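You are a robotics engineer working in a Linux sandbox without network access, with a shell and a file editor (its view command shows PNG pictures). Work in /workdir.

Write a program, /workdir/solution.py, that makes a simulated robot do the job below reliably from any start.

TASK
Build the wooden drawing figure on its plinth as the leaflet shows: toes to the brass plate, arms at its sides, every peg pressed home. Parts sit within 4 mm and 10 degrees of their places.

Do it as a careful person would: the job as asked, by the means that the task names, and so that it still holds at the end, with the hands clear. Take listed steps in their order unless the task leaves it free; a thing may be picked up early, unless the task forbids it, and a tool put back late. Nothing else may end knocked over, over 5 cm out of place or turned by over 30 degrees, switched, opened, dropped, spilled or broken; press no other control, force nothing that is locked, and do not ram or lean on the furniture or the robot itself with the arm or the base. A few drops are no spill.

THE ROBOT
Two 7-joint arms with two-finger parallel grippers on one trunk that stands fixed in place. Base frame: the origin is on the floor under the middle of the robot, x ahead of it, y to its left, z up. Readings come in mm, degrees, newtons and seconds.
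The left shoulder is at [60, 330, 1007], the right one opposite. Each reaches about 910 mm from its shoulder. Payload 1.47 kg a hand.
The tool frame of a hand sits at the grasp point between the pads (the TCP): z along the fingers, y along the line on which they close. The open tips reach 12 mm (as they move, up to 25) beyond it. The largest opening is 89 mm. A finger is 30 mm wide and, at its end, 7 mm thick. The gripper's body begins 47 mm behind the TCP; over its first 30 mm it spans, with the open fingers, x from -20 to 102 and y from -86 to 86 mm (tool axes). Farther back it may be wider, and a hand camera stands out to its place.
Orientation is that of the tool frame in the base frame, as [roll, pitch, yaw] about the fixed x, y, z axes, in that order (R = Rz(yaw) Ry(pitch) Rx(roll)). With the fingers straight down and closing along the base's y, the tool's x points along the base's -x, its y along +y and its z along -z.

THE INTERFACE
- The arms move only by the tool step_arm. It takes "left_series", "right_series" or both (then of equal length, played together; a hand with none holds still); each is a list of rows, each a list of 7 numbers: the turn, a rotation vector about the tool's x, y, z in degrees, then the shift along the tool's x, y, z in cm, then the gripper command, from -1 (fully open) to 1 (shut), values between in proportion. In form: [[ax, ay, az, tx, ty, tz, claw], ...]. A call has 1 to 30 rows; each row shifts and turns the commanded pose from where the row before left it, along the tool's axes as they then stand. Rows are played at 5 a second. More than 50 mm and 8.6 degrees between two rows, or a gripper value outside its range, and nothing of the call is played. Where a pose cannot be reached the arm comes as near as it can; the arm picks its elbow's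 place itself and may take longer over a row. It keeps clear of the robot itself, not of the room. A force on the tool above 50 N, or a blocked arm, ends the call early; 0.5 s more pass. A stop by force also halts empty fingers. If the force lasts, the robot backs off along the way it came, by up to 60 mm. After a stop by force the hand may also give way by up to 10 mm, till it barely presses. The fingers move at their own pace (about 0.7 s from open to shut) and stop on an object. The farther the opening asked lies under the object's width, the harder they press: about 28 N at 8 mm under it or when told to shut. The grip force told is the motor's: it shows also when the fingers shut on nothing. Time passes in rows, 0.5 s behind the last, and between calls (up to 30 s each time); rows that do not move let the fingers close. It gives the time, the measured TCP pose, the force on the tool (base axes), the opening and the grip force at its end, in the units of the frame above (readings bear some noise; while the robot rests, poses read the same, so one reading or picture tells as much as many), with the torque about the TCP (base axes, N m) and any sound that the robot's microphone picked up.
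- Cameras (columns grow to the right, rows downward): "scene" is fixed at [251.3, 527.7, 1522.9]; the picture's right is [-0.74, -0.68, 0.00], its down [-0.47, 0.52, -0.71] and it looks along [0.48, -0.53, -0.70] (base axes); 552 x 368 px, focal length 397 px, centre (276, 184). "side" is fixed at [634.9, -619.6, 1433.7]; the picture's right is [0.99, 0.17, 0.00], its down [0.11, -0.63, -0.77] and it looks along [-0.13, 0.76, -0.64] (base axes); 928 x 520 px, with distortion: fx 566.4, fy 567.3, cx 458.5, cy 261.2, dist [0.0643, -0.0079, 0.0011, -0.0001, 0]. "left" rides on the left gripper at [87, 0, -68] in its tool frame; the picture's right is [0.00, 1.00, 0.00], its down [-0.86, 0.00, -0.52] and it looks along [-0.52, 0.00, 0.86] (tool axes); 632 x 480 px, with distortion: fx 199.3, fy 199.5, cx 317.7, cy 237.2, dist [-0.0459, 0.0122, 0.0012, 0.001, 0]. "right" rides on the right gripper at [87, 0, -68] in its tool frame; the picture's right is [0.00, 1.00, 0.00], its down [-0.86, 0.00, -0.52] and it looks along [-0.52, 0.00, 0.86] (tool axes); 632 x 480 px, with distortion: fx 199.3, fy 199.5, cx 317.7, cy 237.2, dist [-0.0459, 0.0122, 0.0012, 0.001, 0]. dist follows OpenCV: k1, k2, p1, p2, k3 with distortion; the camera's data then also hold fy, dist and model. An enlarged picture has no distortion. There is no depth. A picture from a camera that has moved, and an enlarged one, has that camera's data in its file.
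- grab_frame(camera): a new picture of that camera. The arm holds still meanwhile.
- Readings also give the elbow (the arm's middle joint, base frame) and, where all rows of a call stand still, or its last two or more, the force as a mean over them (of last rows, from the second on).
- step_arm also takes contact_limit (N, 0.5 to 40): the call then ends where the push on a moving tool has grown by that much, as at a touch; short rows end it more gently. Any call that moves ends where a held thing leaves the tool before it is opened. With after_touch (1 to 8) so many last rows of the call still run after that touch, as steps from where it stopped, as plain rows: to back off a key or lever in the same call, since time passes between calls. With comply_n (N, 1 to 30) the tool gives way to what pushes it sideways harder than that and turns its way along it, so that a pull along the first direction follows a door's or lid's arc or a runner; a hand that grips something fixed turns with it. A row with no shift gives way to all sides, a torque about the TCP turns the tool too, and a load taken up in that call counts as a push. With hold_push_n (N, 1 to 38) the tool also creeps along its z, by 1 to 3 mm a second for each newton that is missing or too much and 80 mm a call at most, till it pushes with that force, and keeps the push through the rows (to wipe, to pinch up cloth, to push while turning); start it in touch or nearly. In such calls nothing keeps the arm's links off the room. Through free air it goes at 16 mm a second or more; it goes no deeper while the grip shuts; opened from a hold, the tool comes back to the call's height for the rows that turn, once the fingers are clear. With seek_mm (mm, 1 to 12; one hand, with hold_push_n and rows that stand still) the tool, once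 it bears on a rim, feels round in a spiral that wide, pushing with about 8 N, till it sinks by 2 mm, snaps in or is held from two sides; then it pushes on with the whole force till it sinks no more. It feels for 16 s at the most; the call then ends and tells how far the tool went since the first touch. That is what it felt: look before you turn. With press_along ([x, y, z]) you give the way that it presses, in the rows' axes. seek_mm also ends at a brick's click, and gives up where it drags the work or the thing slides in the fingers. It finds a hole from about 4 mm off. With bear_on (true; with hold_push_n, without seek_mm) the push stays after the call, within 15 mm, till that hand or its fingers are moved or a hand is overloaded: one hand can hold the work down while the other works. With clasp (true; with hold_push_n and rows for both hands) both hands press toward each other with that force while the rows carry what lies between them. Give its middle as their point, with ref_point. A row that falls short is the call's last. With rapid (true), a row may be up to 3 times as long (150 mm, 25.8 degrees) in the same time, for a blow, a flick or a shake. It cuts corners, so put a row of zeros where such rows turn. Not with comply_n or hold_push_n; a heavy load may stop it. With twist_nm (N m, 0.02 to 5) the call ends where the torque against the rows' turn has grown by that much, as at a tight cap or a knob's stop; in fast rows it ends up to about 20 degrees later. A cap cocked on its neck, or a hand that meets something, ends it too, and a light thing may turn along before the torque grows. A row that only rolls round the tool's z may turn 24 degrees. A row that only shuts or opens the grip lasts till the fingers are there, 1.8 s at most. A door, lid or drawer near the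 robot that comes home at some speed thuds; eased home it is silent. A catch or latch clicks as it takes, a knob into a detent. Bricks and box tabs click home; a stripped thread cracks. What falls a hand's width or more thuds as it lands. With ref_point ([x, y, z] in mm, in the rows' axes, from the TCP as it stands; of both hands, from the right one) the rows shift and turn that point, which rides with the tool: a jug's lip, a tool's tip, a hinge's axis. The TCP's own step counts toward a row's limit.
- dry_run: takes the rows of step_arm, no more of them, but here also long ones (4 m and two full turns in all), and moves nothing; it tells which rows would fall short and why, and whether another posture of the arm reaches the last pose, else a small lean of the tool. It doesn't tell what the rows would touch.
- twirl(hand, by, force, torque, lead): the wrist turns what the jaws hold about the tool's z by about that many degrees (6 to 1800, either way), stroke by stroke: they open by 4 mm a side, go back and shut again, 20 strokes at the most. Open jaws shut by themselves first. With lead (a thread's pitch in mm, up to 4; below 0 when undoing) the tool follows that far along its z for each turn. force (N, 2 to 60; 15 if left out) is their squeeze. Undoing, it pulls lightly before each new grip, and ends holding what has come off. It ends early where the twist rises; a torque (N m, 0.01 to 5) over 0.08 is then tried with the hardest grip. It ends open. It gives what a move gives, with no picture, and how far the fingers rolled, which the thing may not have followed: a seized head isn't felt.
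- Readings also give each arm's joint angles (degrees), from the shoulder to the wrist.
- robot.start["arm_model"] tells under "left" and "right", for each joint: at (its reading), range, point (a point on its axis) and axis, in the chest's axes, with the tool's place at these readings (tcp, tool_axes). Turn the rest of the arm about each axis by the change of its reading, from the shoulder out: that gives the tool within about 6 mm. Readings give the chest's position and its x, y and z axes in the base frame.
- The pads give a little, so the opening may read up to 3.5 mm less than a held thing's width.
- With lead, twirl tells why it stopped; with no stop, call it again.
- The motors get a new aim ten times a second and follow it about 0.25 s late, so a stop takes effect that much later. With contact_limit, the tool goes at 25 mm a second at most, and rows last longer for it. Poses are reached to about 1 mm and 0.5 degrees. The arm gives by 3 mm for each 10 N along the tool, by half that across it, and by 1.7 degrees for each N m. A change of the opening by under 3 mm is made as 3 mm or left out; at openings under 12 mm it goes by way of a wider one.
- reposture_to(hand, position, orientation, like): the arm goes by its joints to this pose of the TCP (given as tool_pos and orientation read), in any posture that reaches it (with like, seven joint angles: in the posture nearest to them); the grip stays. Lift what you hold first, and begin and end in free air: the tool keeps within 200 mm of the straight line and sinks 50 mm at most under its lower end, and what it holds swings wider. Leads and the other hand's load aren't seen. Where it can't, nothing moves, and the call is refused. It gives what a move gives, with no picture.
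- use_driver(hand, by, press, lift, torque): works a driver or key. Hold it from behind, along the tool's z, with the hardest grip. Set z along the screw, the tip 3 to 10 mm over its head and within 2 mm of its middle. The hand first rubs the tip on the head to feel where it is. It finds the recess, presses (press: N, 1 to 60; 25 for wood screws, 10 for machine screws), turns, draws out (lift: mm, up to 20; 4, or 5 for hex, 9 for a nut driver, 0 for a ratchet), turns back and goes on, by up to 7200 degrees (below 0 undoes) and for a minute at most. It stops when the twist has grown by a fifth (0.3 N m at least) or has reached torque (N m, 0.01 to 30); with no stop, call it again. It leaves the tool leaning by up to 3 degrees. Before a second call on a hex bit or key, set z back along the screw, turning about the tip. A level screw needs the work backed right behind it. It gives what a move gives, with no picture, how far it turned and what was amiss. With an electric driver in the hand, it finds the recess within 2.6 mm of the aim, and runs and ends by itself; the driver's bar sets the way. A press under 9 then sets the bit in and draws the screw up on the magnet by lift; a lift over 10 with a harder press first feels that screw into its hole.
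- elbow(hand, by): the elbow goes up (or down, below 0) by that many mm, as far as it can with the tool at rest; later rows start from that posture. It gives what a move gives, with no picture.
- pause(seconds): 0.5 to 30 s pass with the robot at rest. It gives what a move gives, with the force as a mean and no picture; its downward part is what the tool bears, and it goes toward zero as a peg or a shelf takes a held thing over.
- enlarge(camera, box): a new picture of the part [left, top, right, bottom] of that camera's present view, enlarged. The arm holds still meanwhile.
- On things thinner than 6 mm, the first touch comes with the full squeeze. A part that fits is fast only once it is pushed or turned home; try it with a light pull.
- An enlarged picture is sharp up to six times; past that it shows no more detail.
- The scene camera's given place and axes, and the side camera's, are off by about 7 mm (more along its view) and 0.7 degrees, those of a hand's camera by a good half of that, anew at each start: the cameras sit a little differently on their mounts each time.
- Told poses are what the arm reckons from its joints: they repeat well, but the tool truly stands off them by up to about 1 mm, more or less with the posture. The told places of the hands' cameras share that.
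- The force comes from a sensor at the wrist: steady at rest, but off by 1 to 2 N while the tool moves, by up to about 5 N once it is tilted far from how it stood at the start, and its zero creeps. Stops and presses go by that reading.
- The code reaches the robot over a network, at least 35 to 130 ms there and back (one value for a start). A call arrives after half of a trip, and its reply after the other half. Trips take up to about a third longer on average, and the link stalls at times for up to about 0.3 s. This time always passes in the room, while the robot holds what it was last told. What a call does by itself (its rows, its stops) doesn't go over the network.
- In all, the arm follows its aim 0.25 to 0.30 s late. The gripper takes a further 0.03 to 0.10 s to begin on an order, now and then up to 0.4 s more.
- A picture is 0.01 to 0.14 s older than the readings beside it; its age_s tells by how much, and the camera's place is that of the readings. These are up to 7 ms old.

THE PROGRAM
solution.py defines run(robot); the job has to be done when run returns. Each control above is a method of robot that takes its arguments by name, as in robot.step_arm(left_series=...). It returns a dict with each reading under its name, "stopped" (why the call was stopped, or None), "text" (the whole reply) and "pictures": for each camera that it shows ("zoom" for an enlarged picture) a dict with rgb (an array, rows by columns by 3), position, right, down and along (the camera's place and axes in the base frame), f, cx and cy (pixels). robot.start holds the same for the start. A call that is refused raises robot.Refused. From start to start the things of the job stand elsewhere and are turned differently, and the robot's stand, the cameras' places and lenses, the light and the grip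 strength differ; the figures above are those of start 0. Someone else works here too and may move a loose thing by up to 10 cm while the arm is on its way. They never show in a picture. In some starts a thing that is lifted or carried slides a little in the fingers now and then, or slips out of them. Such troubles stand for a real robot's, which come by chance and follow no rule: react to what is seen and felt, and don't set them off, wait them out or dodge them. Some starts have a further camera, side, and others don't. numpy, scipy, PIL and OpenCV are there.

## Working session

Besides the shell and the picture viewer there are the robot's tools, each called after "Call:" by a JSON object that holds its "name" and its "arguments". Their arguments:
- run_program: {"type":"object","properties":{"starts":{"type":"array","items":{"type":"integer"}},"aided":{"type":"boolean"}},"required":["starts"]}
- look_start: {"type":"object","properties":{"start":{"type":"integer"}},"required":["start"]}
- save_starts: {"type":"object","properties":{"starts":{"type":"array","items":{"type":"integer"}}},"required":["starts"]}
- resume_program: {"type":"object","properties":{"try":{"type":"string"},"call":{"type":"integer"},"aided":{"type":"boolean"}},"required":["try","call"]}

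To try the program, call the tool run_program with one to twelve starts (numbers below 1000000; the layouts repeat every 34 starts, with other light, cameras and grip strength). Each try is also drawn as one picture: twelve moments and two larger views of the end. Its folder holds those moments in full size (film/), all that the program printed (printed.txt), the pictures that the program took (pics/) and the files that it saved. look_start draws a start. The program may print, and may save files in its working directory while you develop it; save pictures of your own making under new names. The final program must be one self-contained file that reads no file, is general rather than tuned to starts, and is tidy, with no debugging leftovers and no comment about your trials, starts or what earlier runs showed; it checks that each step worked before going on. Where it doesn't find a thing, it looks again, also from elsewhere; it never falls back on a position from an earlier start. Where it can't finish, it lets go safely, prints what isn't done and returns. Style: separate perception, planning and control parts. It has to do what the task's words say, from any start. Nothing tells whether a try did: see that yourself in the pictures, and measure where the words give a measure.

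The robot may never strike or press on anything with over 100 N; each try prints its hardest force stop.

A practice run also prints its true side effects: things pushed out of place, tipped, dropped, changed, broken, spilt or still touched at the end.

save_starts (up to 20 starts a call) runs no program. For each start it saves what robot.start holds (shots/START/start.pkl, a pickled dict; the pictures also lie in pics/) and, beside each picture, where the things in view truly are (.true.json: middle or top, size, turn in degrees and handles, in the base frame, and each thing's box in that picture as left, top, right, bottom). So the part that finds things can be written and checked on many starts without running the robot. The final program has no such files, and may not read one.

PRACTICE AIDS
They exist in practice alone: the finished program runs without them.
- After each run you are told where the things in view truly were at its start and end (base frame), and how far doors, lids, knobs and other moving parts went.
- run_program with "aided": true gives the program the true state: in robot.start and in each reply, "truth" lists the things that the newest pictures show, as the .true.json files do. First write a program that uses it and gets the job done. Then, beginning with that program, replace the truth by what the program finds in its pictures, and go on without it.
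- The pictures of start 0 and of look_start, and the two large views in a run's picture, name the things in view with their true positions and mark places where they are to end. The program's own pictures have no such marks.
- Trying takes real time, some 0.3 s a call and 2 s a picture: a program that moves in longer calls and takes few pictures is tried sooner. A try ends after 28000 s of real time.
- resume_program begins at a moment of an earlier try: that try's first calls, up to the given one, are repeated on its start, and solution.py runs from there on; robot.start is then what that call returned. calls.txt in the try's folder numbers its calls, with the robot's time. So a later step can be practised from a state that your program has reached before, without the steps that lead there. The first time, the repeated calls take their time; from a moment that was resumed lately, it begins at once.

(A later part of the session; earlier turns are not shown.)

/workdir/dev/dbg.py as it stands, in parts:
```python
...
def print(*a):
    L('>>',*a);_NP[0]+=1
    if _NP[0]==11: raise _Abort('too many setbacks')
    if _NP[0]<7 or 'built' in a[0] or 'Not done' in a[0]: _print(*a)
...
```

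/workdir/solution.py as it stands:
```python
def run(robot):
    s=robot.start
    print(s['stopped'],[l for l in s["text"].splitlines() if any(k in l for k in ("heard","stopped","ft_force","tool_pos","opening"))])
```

Call:
{"name": "resume_program", "arguments": {"try": "070_start5001", "call": 1160, "aided": true}}

```text
start 5001: the program ran to its end; ended at 1509 s after 0 calls; force stops 0; side effects: fig head is still touched; picture: runs/084_start5001/film.png
truly, at the start (base frame, mm): figure plinth middle [603.0, 95.0, 749.0], turned 86.0 degrees; wooden pelvis middle [592.0, -55.0, 770.0], turned -74.0 degrees; wooden arm middle [658.0, -46.0, 840.0], turned 106.0 degrees; wooden arm middle [675.0, -103.0, 840.0], turned -74.0 degrees; wooden foot middle [556.0, 320.0, 764.0], turned -90.0 degrees; wooden shin middle [510.0, 358.0, 749.0], turned 166.0 degrees; wooden thigh middle [670.0, 320.0, 786.0], turned -90.0 degrees; wooden foot middle [697.0, 381.0, 749.0], turned 40.0 degrees; wooden shin middle [520.0, 194.0, 749.0], turned -155.0 degrees; wooden thigh middle [615.0, 240.0, 786.0], turned -90.0 degrees; waist ball middle [532.0, -56.0, 763.0], turned -74.0 degrees; wooden chest piece middle [616.0, -136.0, 784.0], turned -74.0 degrees; wooden neck middle [547.0, -109.0, 760.0], turned -74.0 degrees; wooden head middle [563.0, -162.0, 771.0], turned -74.0 degrees; trunk board middle [603.0, -93.0, 821.0], turned -74.0 degrees
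truly, at the end (base frame, mm): figure plinth middle [603.0, 95.0, 749.0], turned 86.0 degrees; wooden pelvis middle [603.0, 95.0, 923.0], turned -95.0 degrees; wooden arm middle [606.0, 125.0, 956.0], turned 85.0 degrees; wooden arm middle [601.0, 66.0, 956.0], turned -94.0 degrees; wooden foot middle [615.0, 110.0, 765.0], turned 85.0 degrees; wooden shin middle [605.0, 111.0, 808.0], turned 102.0 degrees; wooden foot middle [613.0, 79.0, 765.0], turned 86.0 degrees; waist ball middle [603.0, 95.0, 950.0], turned -32.0 degrees; wooden chest piece middle [603.0, 95.0, 991.0], turned -95.0 degrees; wooden neck middle [603.0, 96.0, 1023.0], turned -74.0 degrees; wooden head middle [603.0, 95.0, 1053.0], turned -34.0 degrees; leg board middle [615.0, 280.0, 748.0], turned -90.0 degrees; figure leaflet middle [832.0, 280.0, 873.0], turned -90.0 degrees; trunk board middle [603.0, -93.0, 821.0], turned -74.0 degrees
None ['left_tool_pos: [556.1, 178.6, 995.5]', 'left_ft_force: [-1.1, 1.2, 0.7]', 'left_opening: 0.0', 'right_tool_pos: [597.8, 89.2, 1072.9]', 'right_ft_force: [-0.1, 0.5, 1.4]', 'right_opening: 27.5']
```

Call:
{"name": "resume_program", "arguments": {"try": "070_start5001", "call": 1163, "aided": true}}

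```text
start 5001: the program ran to its end; ended at 1513 s after 0 calls; force stops 0; side effects: fig head is still touched; picture: runs/085_start5001/film.png
truly, at the start (base frame, mm): figure plinth middle [603.0, 95.0, 749.0], turned 86.0 degrees; wooden pelvis middle [592.0, -55.0, 770.0], turned -74.0 degrees; wooden arm middle [658.0, -46.0, 840.0], turned 106.0 degrees; wooden arm middle [675.0, -103.0, 840.0], turned -74.0 degrees; wooden foot middle [556.0, 320.0, 764.0], turned -90.0 degrees; wooden shin middle [510.0, 358.0, 749.0], turned 166.0 degrees; wooden thigh middle [670.0, 320.0, 786.0], turned -90.0 degrees; wooden foot middle [697.0, 381.0, 749.0], turned 40.0 degrees; wooden shin middle [520.0, 194.0, 749.0], turned -155.0 degrees; wooden thigh middle [615.0, 240.0, 786.0], turned -90.0 degrees; waist ball middle [532.0, -56.0, 763.0], turned -74.0 degrees; wooden chest piece middle [616.0, -136.0, 784.0], turned -74.0 degrees; wooden neck middle [547.0, -109.0, 760.0], turned -74.0 degrees; wooden head middle [563.0, -162.0, 771.0], turned -74.0 degrees; trunk board middle [603.0, -93.0, 821.0], turned -74.0 degrees
truly, at the end (base frame, mm): figure plinth middle [603.0, 95.0, 749.0], turned 86.0 degrees; wooden pelvis middle [603.0, 95.0, 923.0], turned -95.0 degrees; wooden arm middle [606.0, 125.0, 956.0], turned 85.0 degrees; wooden arm middle [601.0, 66.0, 956.0], turned -94.0 degrees; wooden foot middle [615.0, 110.0, 765.0], turned 85.0 degrees; wooden shin middle [605.0, 111.0, 808.0], turned 102.0 degrees; wooden foot middle [613.0, 79.0, 765.0], turned 86.0 degrees; wooden thigh middle [604.0, 111.0, 873.0], turned -124.0 degrees; waist ball middle [603.0, 95.0, 950.0], turned -32.0 degrees; wooden chest piece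 middle [603.0, 95.0, 991.0], turned -95.0 degrees; wooden neck middle [603.0, 96.0, 1023.0], turned -74.0 degrees; wooden head middle [603.0, 95.0, 1053.0], turned -34.0 degrees; leg board middle [615.0, 280.0, 748.0], turned -90.0 degrees; figure leaflet middle [832.0, 280.0, 873.0], turned -90.0 degrees; trunk board middle [603.0, -93.0, 821.0], turned -74.0 degrees
None ['left_tool_pos: [555.9, 178.6, 995.6]', 'left_ft_force: [-1.3, 1.1, 0.6]', 'left_opening: 0.0', 'right_tool_pos: [597.7, 89.2, 1072.5]', 'right_ft_force: [-0.2, 0.5, 11.1]', 'right_opening: 27.5']
```

Call:
{"name": "resume_program", "arguments": {"try": "070_start5001", "call": 1164, "aided": true}}

```text
start 5001: the program ran to its end; ended at 1514 s after 0 calls; force stops 0; side effects: fig head is still touched; picture: runs/086_start5001/film.png
truly, at the start (base frame, mm): figure plinth middle [603.0, 95.0, 749.0], turned 86.0 degrees; wooden pelvis middle [592.0, -55.0, 770.0], turned -74.0 degrees; wooden arm middle [658.0, -46.0, 840.0], turned 106.0 degrees; wooden arm middle [675.0, -103.0, 840.0], turned -74.0 degrees; wooden foot middle [556.0, 320.0, 764.0], turned -90.0 degrees; wooden shin middle [510.0, 358.0, 749.0], turned 166.0 degrees; wooden thigh middle [670.0, 320.0, 786.0], turned -90.0 degrees; wooden foot middle [697.0, 381.0, 749.0], turned 40.0 degrees; wooden shin middle [520.0, 194.0, 749.0], turned -155.0 degrees; wooden thigh middle [615.0, 240.0, 786.0], turned -90.0 degrees; waist ball middle [532.0, -56.0, 763.0], turned -74.0 degrees; wooden chest piece middle [616.0, -136.0, 784.0], turned -74.0 degrees; wooden neck middle [547.0, -109.0, 760.0], turned -74.0 degrees; wooden head middle [563.0, -162.0, 771.0], turned -74.0 degrees; trunk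 board middle [603.0, -93.0, 821.0], turned -74.0 degrees
truly, at the end (base frame, mm): figure plinth middle [603.0, 95.0, 749.0], turned 86.0 degrees; wooden pelvis middle [603.0, 95.0, 923.0], turned -95.0 degrees; wooden arm middle [605.0, 125.0, 956.0], turned 85.0 degrees; wooden arm middle [600.0, 66.0, 956.0], turned -94.0 degrees; wooden foot middle [615.0, 110.0, 765.0], turned 85.0 degrees; wooden shin middle [604.0, 111.0, 808.0], turned 102.0 degrees; wooden foot middle [613.0, 79.0, 765.0], turned 86.0 degrees; wooden thigh middle [604.0, 111.0, 873.0], turned -124.0 degrees; waist ball middle [603.0, 95.0, 950.0], turned -32.0 degrees; wooden chest piece middle [603.0, 95.0, 991.0], turned -95.0 degrees; wooden neck middle [603.0, 96.0, 1022.0], turned -74.0 degrees; wooden head middle [603.0, 95.0, 1048.0], turned -34.0 degrees; leg board middle [615.0, 280.0, 748.0], turned -90.0 degrees; figure leaflet middle [832.0, 280.0, 873.0], turned -90.0 degrees; trunk board middle [603.0, -93.0, 821.0], turned -74.0 degrees
None ['left_tool_pos: [555.9, 178.6, 995.6]', 'left_ft_force: [-1.2, 1.0, 0.6]', 'left_opening: 0.0', 'right_tool_pos: [597.8, 89.1, 1067.4]', 'right_ft_force: [-0.1, 0.3, 10.5]', 'right_opening: 27.5', 'heard: snap, snap']
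```

Call:
{"name": "resume_program", "arguments": {"try": "070_start5001", "call": 1165, "aided": true}}

```text
start 5001: the program ran to its end; ended at 1515 s after 0 calls; force stops 0; side effects: fig head is still touched; picture: runs/087_start5001/film.png
truly, at the start (base frame, mm): figure plinth middle [603.0, 95.0, 749.0], turned 86.0 degrees; wooden pelvis middle [592.0, -55.0, 770.0], turned -74.0 degrees; wooden arm middle [658.0, -46.0, 840.0], turned 106.0 degrees; wooden arm middle [675.0, -103.0, 840.0], turned -74.0 degrees; wooden foot middle [556.0, 320.0, 764.0], turned -90.0 degrees; wooden shin middle [510.0, 358.0, 749.0], turned 166.0 degrees; wooden thigh middle [670.0, 320.0, 786.0], turned -90.0 degrees; wooden foot middle [697.0, 381.0, 749.0], turned 40.0 degrees; wooden shin middle [520.0, 194.0, 749.0], turned -155.0 degrees; wooden thigh middle [615.0, 240.0, 786.0], turned -90.0 degrees; waist ball middle [532.0, -56.0, 763.0], turned -74.0 degrees; wooden chest piece middle [616.0, -136.0, 784.0], turned -74.0 degrees; wooden neck middle [547.0, -109.0, 760.0], turned -74.0 degrees; wooden head middle [563.0, -162.0, 771.0], turned -74.0 degrees; trunk board middle [603.0, -93.0, 821.0], turned -74.0 degrees
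truly, at the end (base frame, mm): figure plinth middle [603.0, 95.0, 749.0], turned 86.0 degrees; wooden pelvis middle [603.0, 95.0, 923.0], turned -95.0 degrees; wooden arm middle [605.0, 125.0, 956.0], turned 85.0 degrees; wooden arm middle [601.0, 66.0, 956.0], turned -94.0 degrees; wooden foot middle [615.0, 110.0, 765.0], turned 85.0 degrees; wooden shin middle [605.0, 111.0, 808.0], turned 102.0 degrees; wooden foot middle [613.0, 79.0, 765.0], turned 86.0 degrees; waist ball middle [603.0, 95.0, 950.0], turned -32.0 degrees; wooden chest piece middle [603.0, 96.0, 991.0], turned -95.0 degrees; wooden neck middle [603.0, 96.0, 1022.0], turned -74.0 degrees; wooden head middle [603.0, 95.0, 1048.0], turned -34.0 degrees; leg board middle [615.0, 280.0, 748.0], turned -90.0 degrees; figure leaflet middle [832.0, 280.0, 873.0], turned -90.0 degrees; trunk board middle [603.0, -93.0, 821.0], turned -74.0 degrees
None ['left_tool_pos: [556.1, 178.7, 995.5]', 'left_ft_force: [-1.2, 1.1, 0.8]', 'left_opening: 0.0', 'right_tool_pos: [597.7, 89.1, 1067.5]', 'right_ft_force: [-0.2, 0.2, 1.2]', 'right_opening: 27.5']
```

Call:
{"name": "resume_program", "arguments": {"try": "070_start5001", "call": 881, "aided": true}}

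```text
start 5001: the program ran to its end; ended at 1158 s after 0 calls; force stops 0; side effects: fig neck is still touched; picture: runs/088_start5001/film.png
truly, at the start (base frame, mm): figure plinth middle [603.0, 95.0, 749.0], turned 86.0 degrees; wooden pelvis middle [592.0, -55.0, 770.0], turned -74.0 degrees; wooden arm middle [658.0, -46.0, 840.0], turned 106.0 degrees; wooden arm middle [675.0, -103.0, 840.0], turned -74.0 degrees; wooden foot middle [556.0, 320.0, 764.0], turned -90.0 degrees; wooden shin middle [510.0, 358.0, 749.0], turned 166.0 degrees; wooden thigh middle [670.0, 320.0, 786.0], turned -90.0 degrees; wooden foot middle [697.0, 381.0, 749.0], turned 40.0 degrees; wooden shin middle [520.0, 194.0, 749.0], turned -155.0 degrees; wooden thigh middle [615.0, 240.0, 786.0], turned -90.0 degrees; waist ball middle [532.0, -56.0, 763.0], turned -74.0 degrees; wooden chest piece middle [616.0, -136.0, 784.0], turned -74.0 degrees; wooden neck middle [547.0, -109.0, 760.0], turned -74.0 degrees; wooden head middle [563.0, -162.0, 771.0], turned -74.0 degrees; trunk board middle [603.0, -93.0, 821.0], turned -74.0 degrees
truly, at the end (base frame, mm): figure plinth middle [603.0, 95.0, 749.0], turned 86.0 degrees; wooden pelvis middle [603.0, 95.0, 923.0], turned -95.0 degrees; wooden arm middle [658.0, -46.0, 840.0], turned 106.0 degrees; wooden arm middle [675.0, -103.0, 840.0], turned -74.0 degrees; wooden foot middle [615.0, 110.0, 765.0], turned 85.0 degrees; wooden shin middle [605.0, 111.0, 808.0], turned 102.0 degrees; wooden thigh middle [602.0, 79.0, 873.0], turned -155.0 degrees; wooden foot middle [613.0, 79.0, 765.0], turned 86.0 degrees; wooden shin middle [602.0, 79.0, 808.0], turned 72.0 degrees; wooden thigh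 middle [605.0, 111.0, 873.0], turned -124.0 degrees; waist ball middle [603.0, 95.0, 950.0], turned -32.0 degrees; wooden chest piece middle [603.0, 95.0, 991.0], turned -94.0 degrees; wooden neck middle [603.0, 95.0, 1025.0], turned -71.0 degrees; wooden head middle [563.0, -162.0, 771.0], turned -74.0 degrees; trunk board middle [603.0, -93.0, 821.0], turned -74.0 degrees; leg board middle [615.0, 280.0, 748.0], turned -90.0 degrees
None ['left_tool_pos: [603.1, 95.2, 1050.5]', 'left_ft_force: [0.4, 0.3, -0.2]', 'left_opening: 13.1', 'right_tool_pos: [504.9, 48.2, 1014.9]', 'right_ft_force: [-0.5, 0.4, 0.2]', 'right_opening: 38.3']
```

```bash
cd /workdir; cat src/*.py > solution.py; python3 - <<'EOF'
def rd(r): return [(float(l.split()[1]),l.split()[3]) for l in open('/workdir/runs/%s_start5001/calls.txt'%r) if l[0].isdigit()]
a=rd('070')
for r in ('072','074','075'):
    b=rd(r);print(r,len(b));last=0
    for n,(x,y) in enumerate(zip(a,b),1):
        d=y[0]-x[0]
        if abs(d-last)>0.25: print('  ',n,x,'%.1f'%d,'dur %.1f'%(x[0]-a[n-2][0]));last=d
EOF
head -3 runs/075_start5001/calls.txt
```

```text
072 1183
074 881
   626 (830.6, 'reposture_to') 0.9 dur 1.3
   627 (832.6, 'reposture_to') 0.0 dur 2.0
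   632 (839.0, 'reposture_to') -0.3 dur 1.7
   646 (855.9, 'reposture_to') -0.6 dur 1.4
   653 (864.4, 'step_arm') 0.2 dur 1.8
   662 (875.3, 'step_arm') -0.6 dur 2.6
   692 (910.7, 'reposture_to') 0.0 dur 1.3
   698 (917.9, 'reposture_to') 0.9 dur 1.1
   701 (921.6, 'reposture_to') 1.6 dur 1.2
   712 (934.1, 'reposture_to') 2.6 dur 1.3
   714 (936.6, 'reposture_to') 2.3 dur 1.2
   715 (937.7, 'reposture_to') 3.2 dur 1.1
   716 (939.0, 'step_arm') 3.9 dur 1.3
   718 (942.1, 'reposture_to') 4.8 dur 3.1
   724 (950.0, 'reposture_to') 3.8 dur 1.9
   730 (957.6, 'step_arm') 2.8 dur 1.6
   741 (970.7, 'reposture_to') 3.6 dur 1.1
   742 (971.8, 'reposture_to') 4.4 dur 1.1
   766 (999.8, 'reposture_to') 5.1 dur 1.3
   768 (1003.0, 'reposture_to') 4.2 dur 2.0
   785 (1031.2, 'reposture_to') 3.5 dur 2.0
   788 (1035.6, 'reposture_to') 2.6 dur 2.0
   789 (1037.5, 'step_arm') 1.8 dur 1.9
   792 (1040.1, 'reposture_to') 2.6 dur 1.2
   795 (1044.5, 'reposture_to') 2.0 dur 2.0
   799 (1048.8, 'reposture_to') 1.2 dur 2.3
   806 (1057.4, 'reposture_to') 2.0 dur 1.2
   825 (1084.0, 'reposture_to') 1.1 dur 2.0
   826 (1085.1, 'reposture_to') 2.0 dur 1.1
   828 (1088.2, 'reposture_to') 1.2 dur 1.9
   832 (1094.0, 'reposture_to') 1.8 dur 1.3
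   838 (1101.9, 'reposture_to') 1.0 dur 2.0
   840 (1105.0, 'reposture_to') 0.2 dur 1.9
   850 (1117.0, 'reposture_to') 0.6 dur 1.3
   856 (1125.4, 'reposture_to') -0.2 dur 2.0
   857 (1126.6, 'reposture_to') 0.5 dur 1.2
   860 (1130.0, 'reposture_to') 1.4 dur 1.1
   861 (1131.2, 'reposture_to') 2.1 dur 1.2
   862 (1132.8, 'step_arm') 1.4 dur 1.6
   864 (1135.3, 'reposture_to') 0.6 dur 2.4
   865 (1137.3, 'reposture_to') -0.2 dur 2.0
   872 (1146.6, 'reposture_to') -0.9 dur 2.1
   873 (1148.0, 'reposture_to') -0.1 dur 1.4
   875 (1150.1, 'step_arm') 0.7 dur 0.8
   881 (1157.8, 'step_arm') -0.1 dur 1.8
075 1152
   890 (1169.8, 'step_arm') -0.8 dur 4.9
   891 (1171.8, 'reposture_to') -1.6 dur 2.0
   892 (1173.0, 'reposture_to') -0.7 dur 1.2
   899 (1182.6, 'reposture_to') -1.6 dur 2.0
   900 (1184.6, 'reposture_to') -2.4 dur 2.0
   921 (1209.0, 'reposture_to') -1.7 dur 1.4
   923 (1212.1, 'reposture_to') -2.5 dur 1.9
   927 (1217.0, 'reposture_to') -1.6 dur 1.2
   940 (1232.0, 'reposture_to') -2.3 dur 1.9
   941 (1233.2, 'reposture_to') -1.6 dur 1.2
   968 (1268.1, 'reposture_to') -1.9 dur 1.5
   972 (1274.1, 'reposture_to') -2.6 dur 2.1
   995 (1303.1, 'step_arm') -3.4 dur 3.5
   999 (1307.9, 'reposture_to') -2.5 dur 1.2
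   1002 (1311.0, 'step_arm') -1.6 dur 0.8
   1013 (1325.5, 'reposture_to') -2.5 dur 2.0
   1017 (1330.7, 'reposture_to') -3.0 dur 1.9
   1020 (1334.8, 'reposture_to') -3.7 dur 1.9
   1025 (1341.4, 'reposture_to') -4.6 dur 2.3
   1058 (1382.1, 'reposture_to') -4.3 dur 1.3
   1074 (1401.6, 'step_arm') -5.2 dur 3.7
   1075 (1403.6, 'reposture_to') -5.9 dur 2.0
   1078 (1408.5, 'reposture_to') -6.7 dur 1.9
   1080 (1411.0, 'reposture_to') -5.9 dur 1.2
   1082 (1413.8, 'reposture_to') -5.3 dur 1.3
   1098 (1435.4, 'step_arm') -4.5 dur 4.8
   1100 (1438.6, 'reposture_to') -5.1 dur 2.0
   1103 (1442.8, 'step_arm') -5.9 dur 1.8
   1107 (1449.3, 'step_arm') -6.3 dur 1.6
   1111 (1453.6, 'reposture_to') -5.5 dur 1.3
   1113 (1456.7, 'reposture_to') -6.3 dur 1.9
   1115 (1459.9, 'reposture_to') -7.1 dur 2.0
   1119 (1465.5, 'reposture_to') -7.9 dur 1.9
   1124 (1472.1, 'reposture_to') -8.5 dur 1.9
   1128 (1476.0, 'reposture_to') -7.8 dur 1.5
   1137 (1486.5, 'reposture_to') -6.9 dur 1.2
   1141 (1491.2, 'reposture_to') -6.2 dur 1.2
   1142 (1493.1, 'reposture_to') -6.9 dur 1.9
   1144 (1495.4, 'reposture_to') -6.1 dur 1.2
   1149 (1502.1, 'reposture_to') -5.3 dur 1.2
   1150 (1504.2, 'reposture_to') -6.2 dur 2.1
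   1151 (1505.8, 'step_arm') -7.0 dur 1.6
1 2.5 s reposture_to
2 3.9 s reposture_to
3 5.4 s reposture_to
```

```bash
cd /workdir; grep -H "^ *[0-9]* *! .*stopped" runs/0[3-7]*/log.txt | grep -v "held thing left" | cut -c1-260 | head -20; echo; grep -H "STOPTEXT" runs/071*/log.txt | cut -c1-250 | head
```

```text
runs/031_start26/log.txt:1100    ! step_arm stopped in row 2 (right hand): the arm was blocked (hand on something outside); the commanded pose is now the measured one
runs/031_start26/log.txt:1127    ! step_arm stopped in row 2 (right hand): the arm was blocked (hand on something outside); the commanded pose is now the measured one
runs/031_start26/log.txt:1154    ! step_arm stopped in row 2 (right hand): the arm was blocked (hand on something outside); the commanded pose is now the measured one
runs/031_start26/log.txt:1182    ! step_arm stopped in row 2 (right hand): the arm was blocked (hand on something outside); the commanded pose is now the measured one

runs/071_start5001/log.txt: 344    STOPTEXT stopped in row 8 (left hand): the force on the tool changed by as much as was asked; the commanded pose now lies on the row's line, as far along as the tool got F [0.5, 0.1, 0.3] [-0.6, 0.1, 0.1] ['advance'
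runs/071_start5001/log.txt: 528    STOPTEXT stopped (left hand): the held thing left the tool; the commanded pose is now the measured one F [0.6, -0.7, 1.4] [-0.6, -0.7, -0.3] ['advance', 'insert', 'come_over', 'travel', '_go', '<genexpr>', 'swing', 
runs/071_start5012/log.txt: 228    STOPTEXT stopped in row 3 (left hand): the held thing left the tool; the commanded pose is now the measured one F [0.1, -0.2, -0.2] [-0.1, 0.0, -0.8] ['advance', 'fetch', 'pick_up', 'withdraw', 'move', 'glide', '_pl
runs/071_start5012/log.txt: 437    STOPTEXT stopped in row 5 (right hand): the force on the tool changed by as much as was asked; the commanded pose now lies on the row's line, as far along as the tool go F [-1.4, -0.5, -0.7] [-0.5, -0.7, -0.1] ['adv
runs/071_start5012/log.txt: 467    STOPTEXT stopped in row 6 (right hand): the force on the tool changed by as much as was asked; the commanded pose now lies on the row's line, as far along as the tool go F [-1.4, -0.2, -0.7] [-0.2, -0.3, 0.3] ['buil
runs/071_start5012/log.txt: 553    STOPTEXT stopped in row 6 (left hand): the force on the tool changed by as much as was asked; the commanded pose now lies on the row's line, as far along as the tool got F [0.1, -0.7, 0.4] [-0.7, 1.2, -1.1] ['advanc
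runs/071_start5012/log.txt: 631    STOPTEXT stopped in row 4 (left hand): the force on the tool changed by as much as was asked; the commanded pose now lies on the row's line, as far along as the tool got F [-0.2, -0.4, 0.4] [-0.7, -1.0, -0.8] ['adva
runs/071_start5012/log.txt:1397    STOPTEXT stopped in row 6 (right hand): the force on the tool changed by as much as was asked; the commanded pose now lies on the row's line, as far along as the tool go F [0.2, -0.4, 0.3] [0.0, 0.3, -0.1] ['advance
```

```bash
cd /workdir && cmp solution.py final/v7.py && echo same && wc -l solution.py && python -m py_compile solution.py && echo compiles && grep -nE "open\(|pickle|truth|imwrite|\.save\(|np\.load|TODO|debug|DEBUG" solution.py | head -20; ls
```

```text
same
2770 solution.py
compiles
1876:        hemmed = [part for part in parts if part.base is None and not in_the_open(sites[part].bare, part.middle)]
1927:def in_the_open(relief, point, margin=55):
1947:                    + 1.5 * (not in_the_open(relief, (x, y), 70)), x, y)
1948:                   for x in xs for y in ys if in_the_open(relief, (x, y), 60))
2377:        if in_the_open(self.rig.relief, part.middle):
__pycache__
dev
final
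pics
runs
shots
solution.py
src
start0
```

```bash
cd /workdir && grep -nE "#|\"\"\"" solution.py | grep -iE "start [0-9]|trial|earlier run|tried|run showed|[0-9]{4}" | head -20; sed -n 1,60p solution.py
```

```text
344:EYE_AXES = np.array([[0, 1, 0], [-0.8556, 0, -0.5176], [-0.5176, 0, 0.8556]])  # its right, down and along
1000:    """How far a shape's middle is shifted, and by what angle it is turned, between two poses."""
1006:    """The views that show a place largest, with nothing known in the way."""
1014:    """The pose nearby in which a thing lies lowest on a level top."""
1023:    """The pose near a place in which a shape best fits the views, as a thing, with its agreement.
1025:    Close views show the arm's own error, so they are fitted too. Expected poses are tried beside the likeliest."""
1044:NUDGES = 4 * np.array([0 * X, X, -X, Y, -Y])  # shifts from which a fit is begun anew
1048:    """What is known of a thing's pose from the way in which it stands."""
1063:    """Refits a loose part close to where it was seen before, and gives its agreement."""
1077:    """Refits a part in the fingers, where it may have slid, and gives its agreement in the view that shows it worst.
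1080:    One view alone hardly tells how far off the part is, so that stays as expected."""
1112:    """Refits the figure, and parts that are carried over it, to close views. The first view sets the frame."""
1120:    """Refits a part of the figure, which may have swung round on its peg, and gives its agreement."""
1132:    """Fits a camera's mount to a view of the hand's own fingers."""
1142:    """Fits a view to things whose places are known."""
1147:    """How deeply two things reach into each other; negative for a gap."""
1155:    """All that is known to be on the table."""
1159:        self.figure = {"plinth": plinth}  # the places of the figure that are filled
1161:        self.held = []  # the kinds of the parts that are in the hands
1168:        """The x from which on there is surely table: where the boards begin."""
"""Builds the wooden drawing figure on its plinth.

The file has four parts:
  models      shapes of the kit, of the grippers and of the arms
  perception  finds and measures things by matching their outlines in the hand cameras' pictures
  planning    chooses grips, arm postures, viewpoints and free paths
  control     moves the arms, presses the pegs home and runs the job step by step

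Lengths are in mm, angles in degrees, forces in N. A pose is a 4 x 4 matrix in the base frame.
"""
import bisect
import copy
import functools
import itertools
from dataclasses import dataclass, field

import cv2
import numpy as np
from scipy.spatial import ConvexHull
from scipy.spatial.transform import Rotation

X, Y, Z = np.eye(3)
SIDES = ("left", "right")
TABLE = 740.0
DOWN = np.diag([1.0, -1, -1])  # the tool with its fingers down and its camera away from the robot


def unit(v):
    return v / (np.linalg.norm(v, axis=-1, keepdims=True) + 1e-12)


def pose(rotation=None, position=None):
    result = np.eye(4)
    if rotation is not None:
        result[:3, :3] = rotation
    if position is not None:
        result[:3, 3] = position
    return result


def from_rotvec(vector):
    return cv2.Rodrigues(np.asarray(vector, float))[0]


def to_rotvec(rotation):
    return Rotation.from_matrix(rotation).as_rotvec()


def turn(axis, degrees):
    return from_rotvec(unit(np.asarray(axis, float)) * np.radians(degrees))


def turn_onto(a, b):
    """The smallest rotation that takes direction a to direction b."""
    axis = np.cross(a, b)
    if np.linalg.norm(axis) < 1e-9:
        axis = np.cross(a, X if abs(a[0]) < 0.9 else Y)
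    return turn(axis, angle_between(a, b))
```

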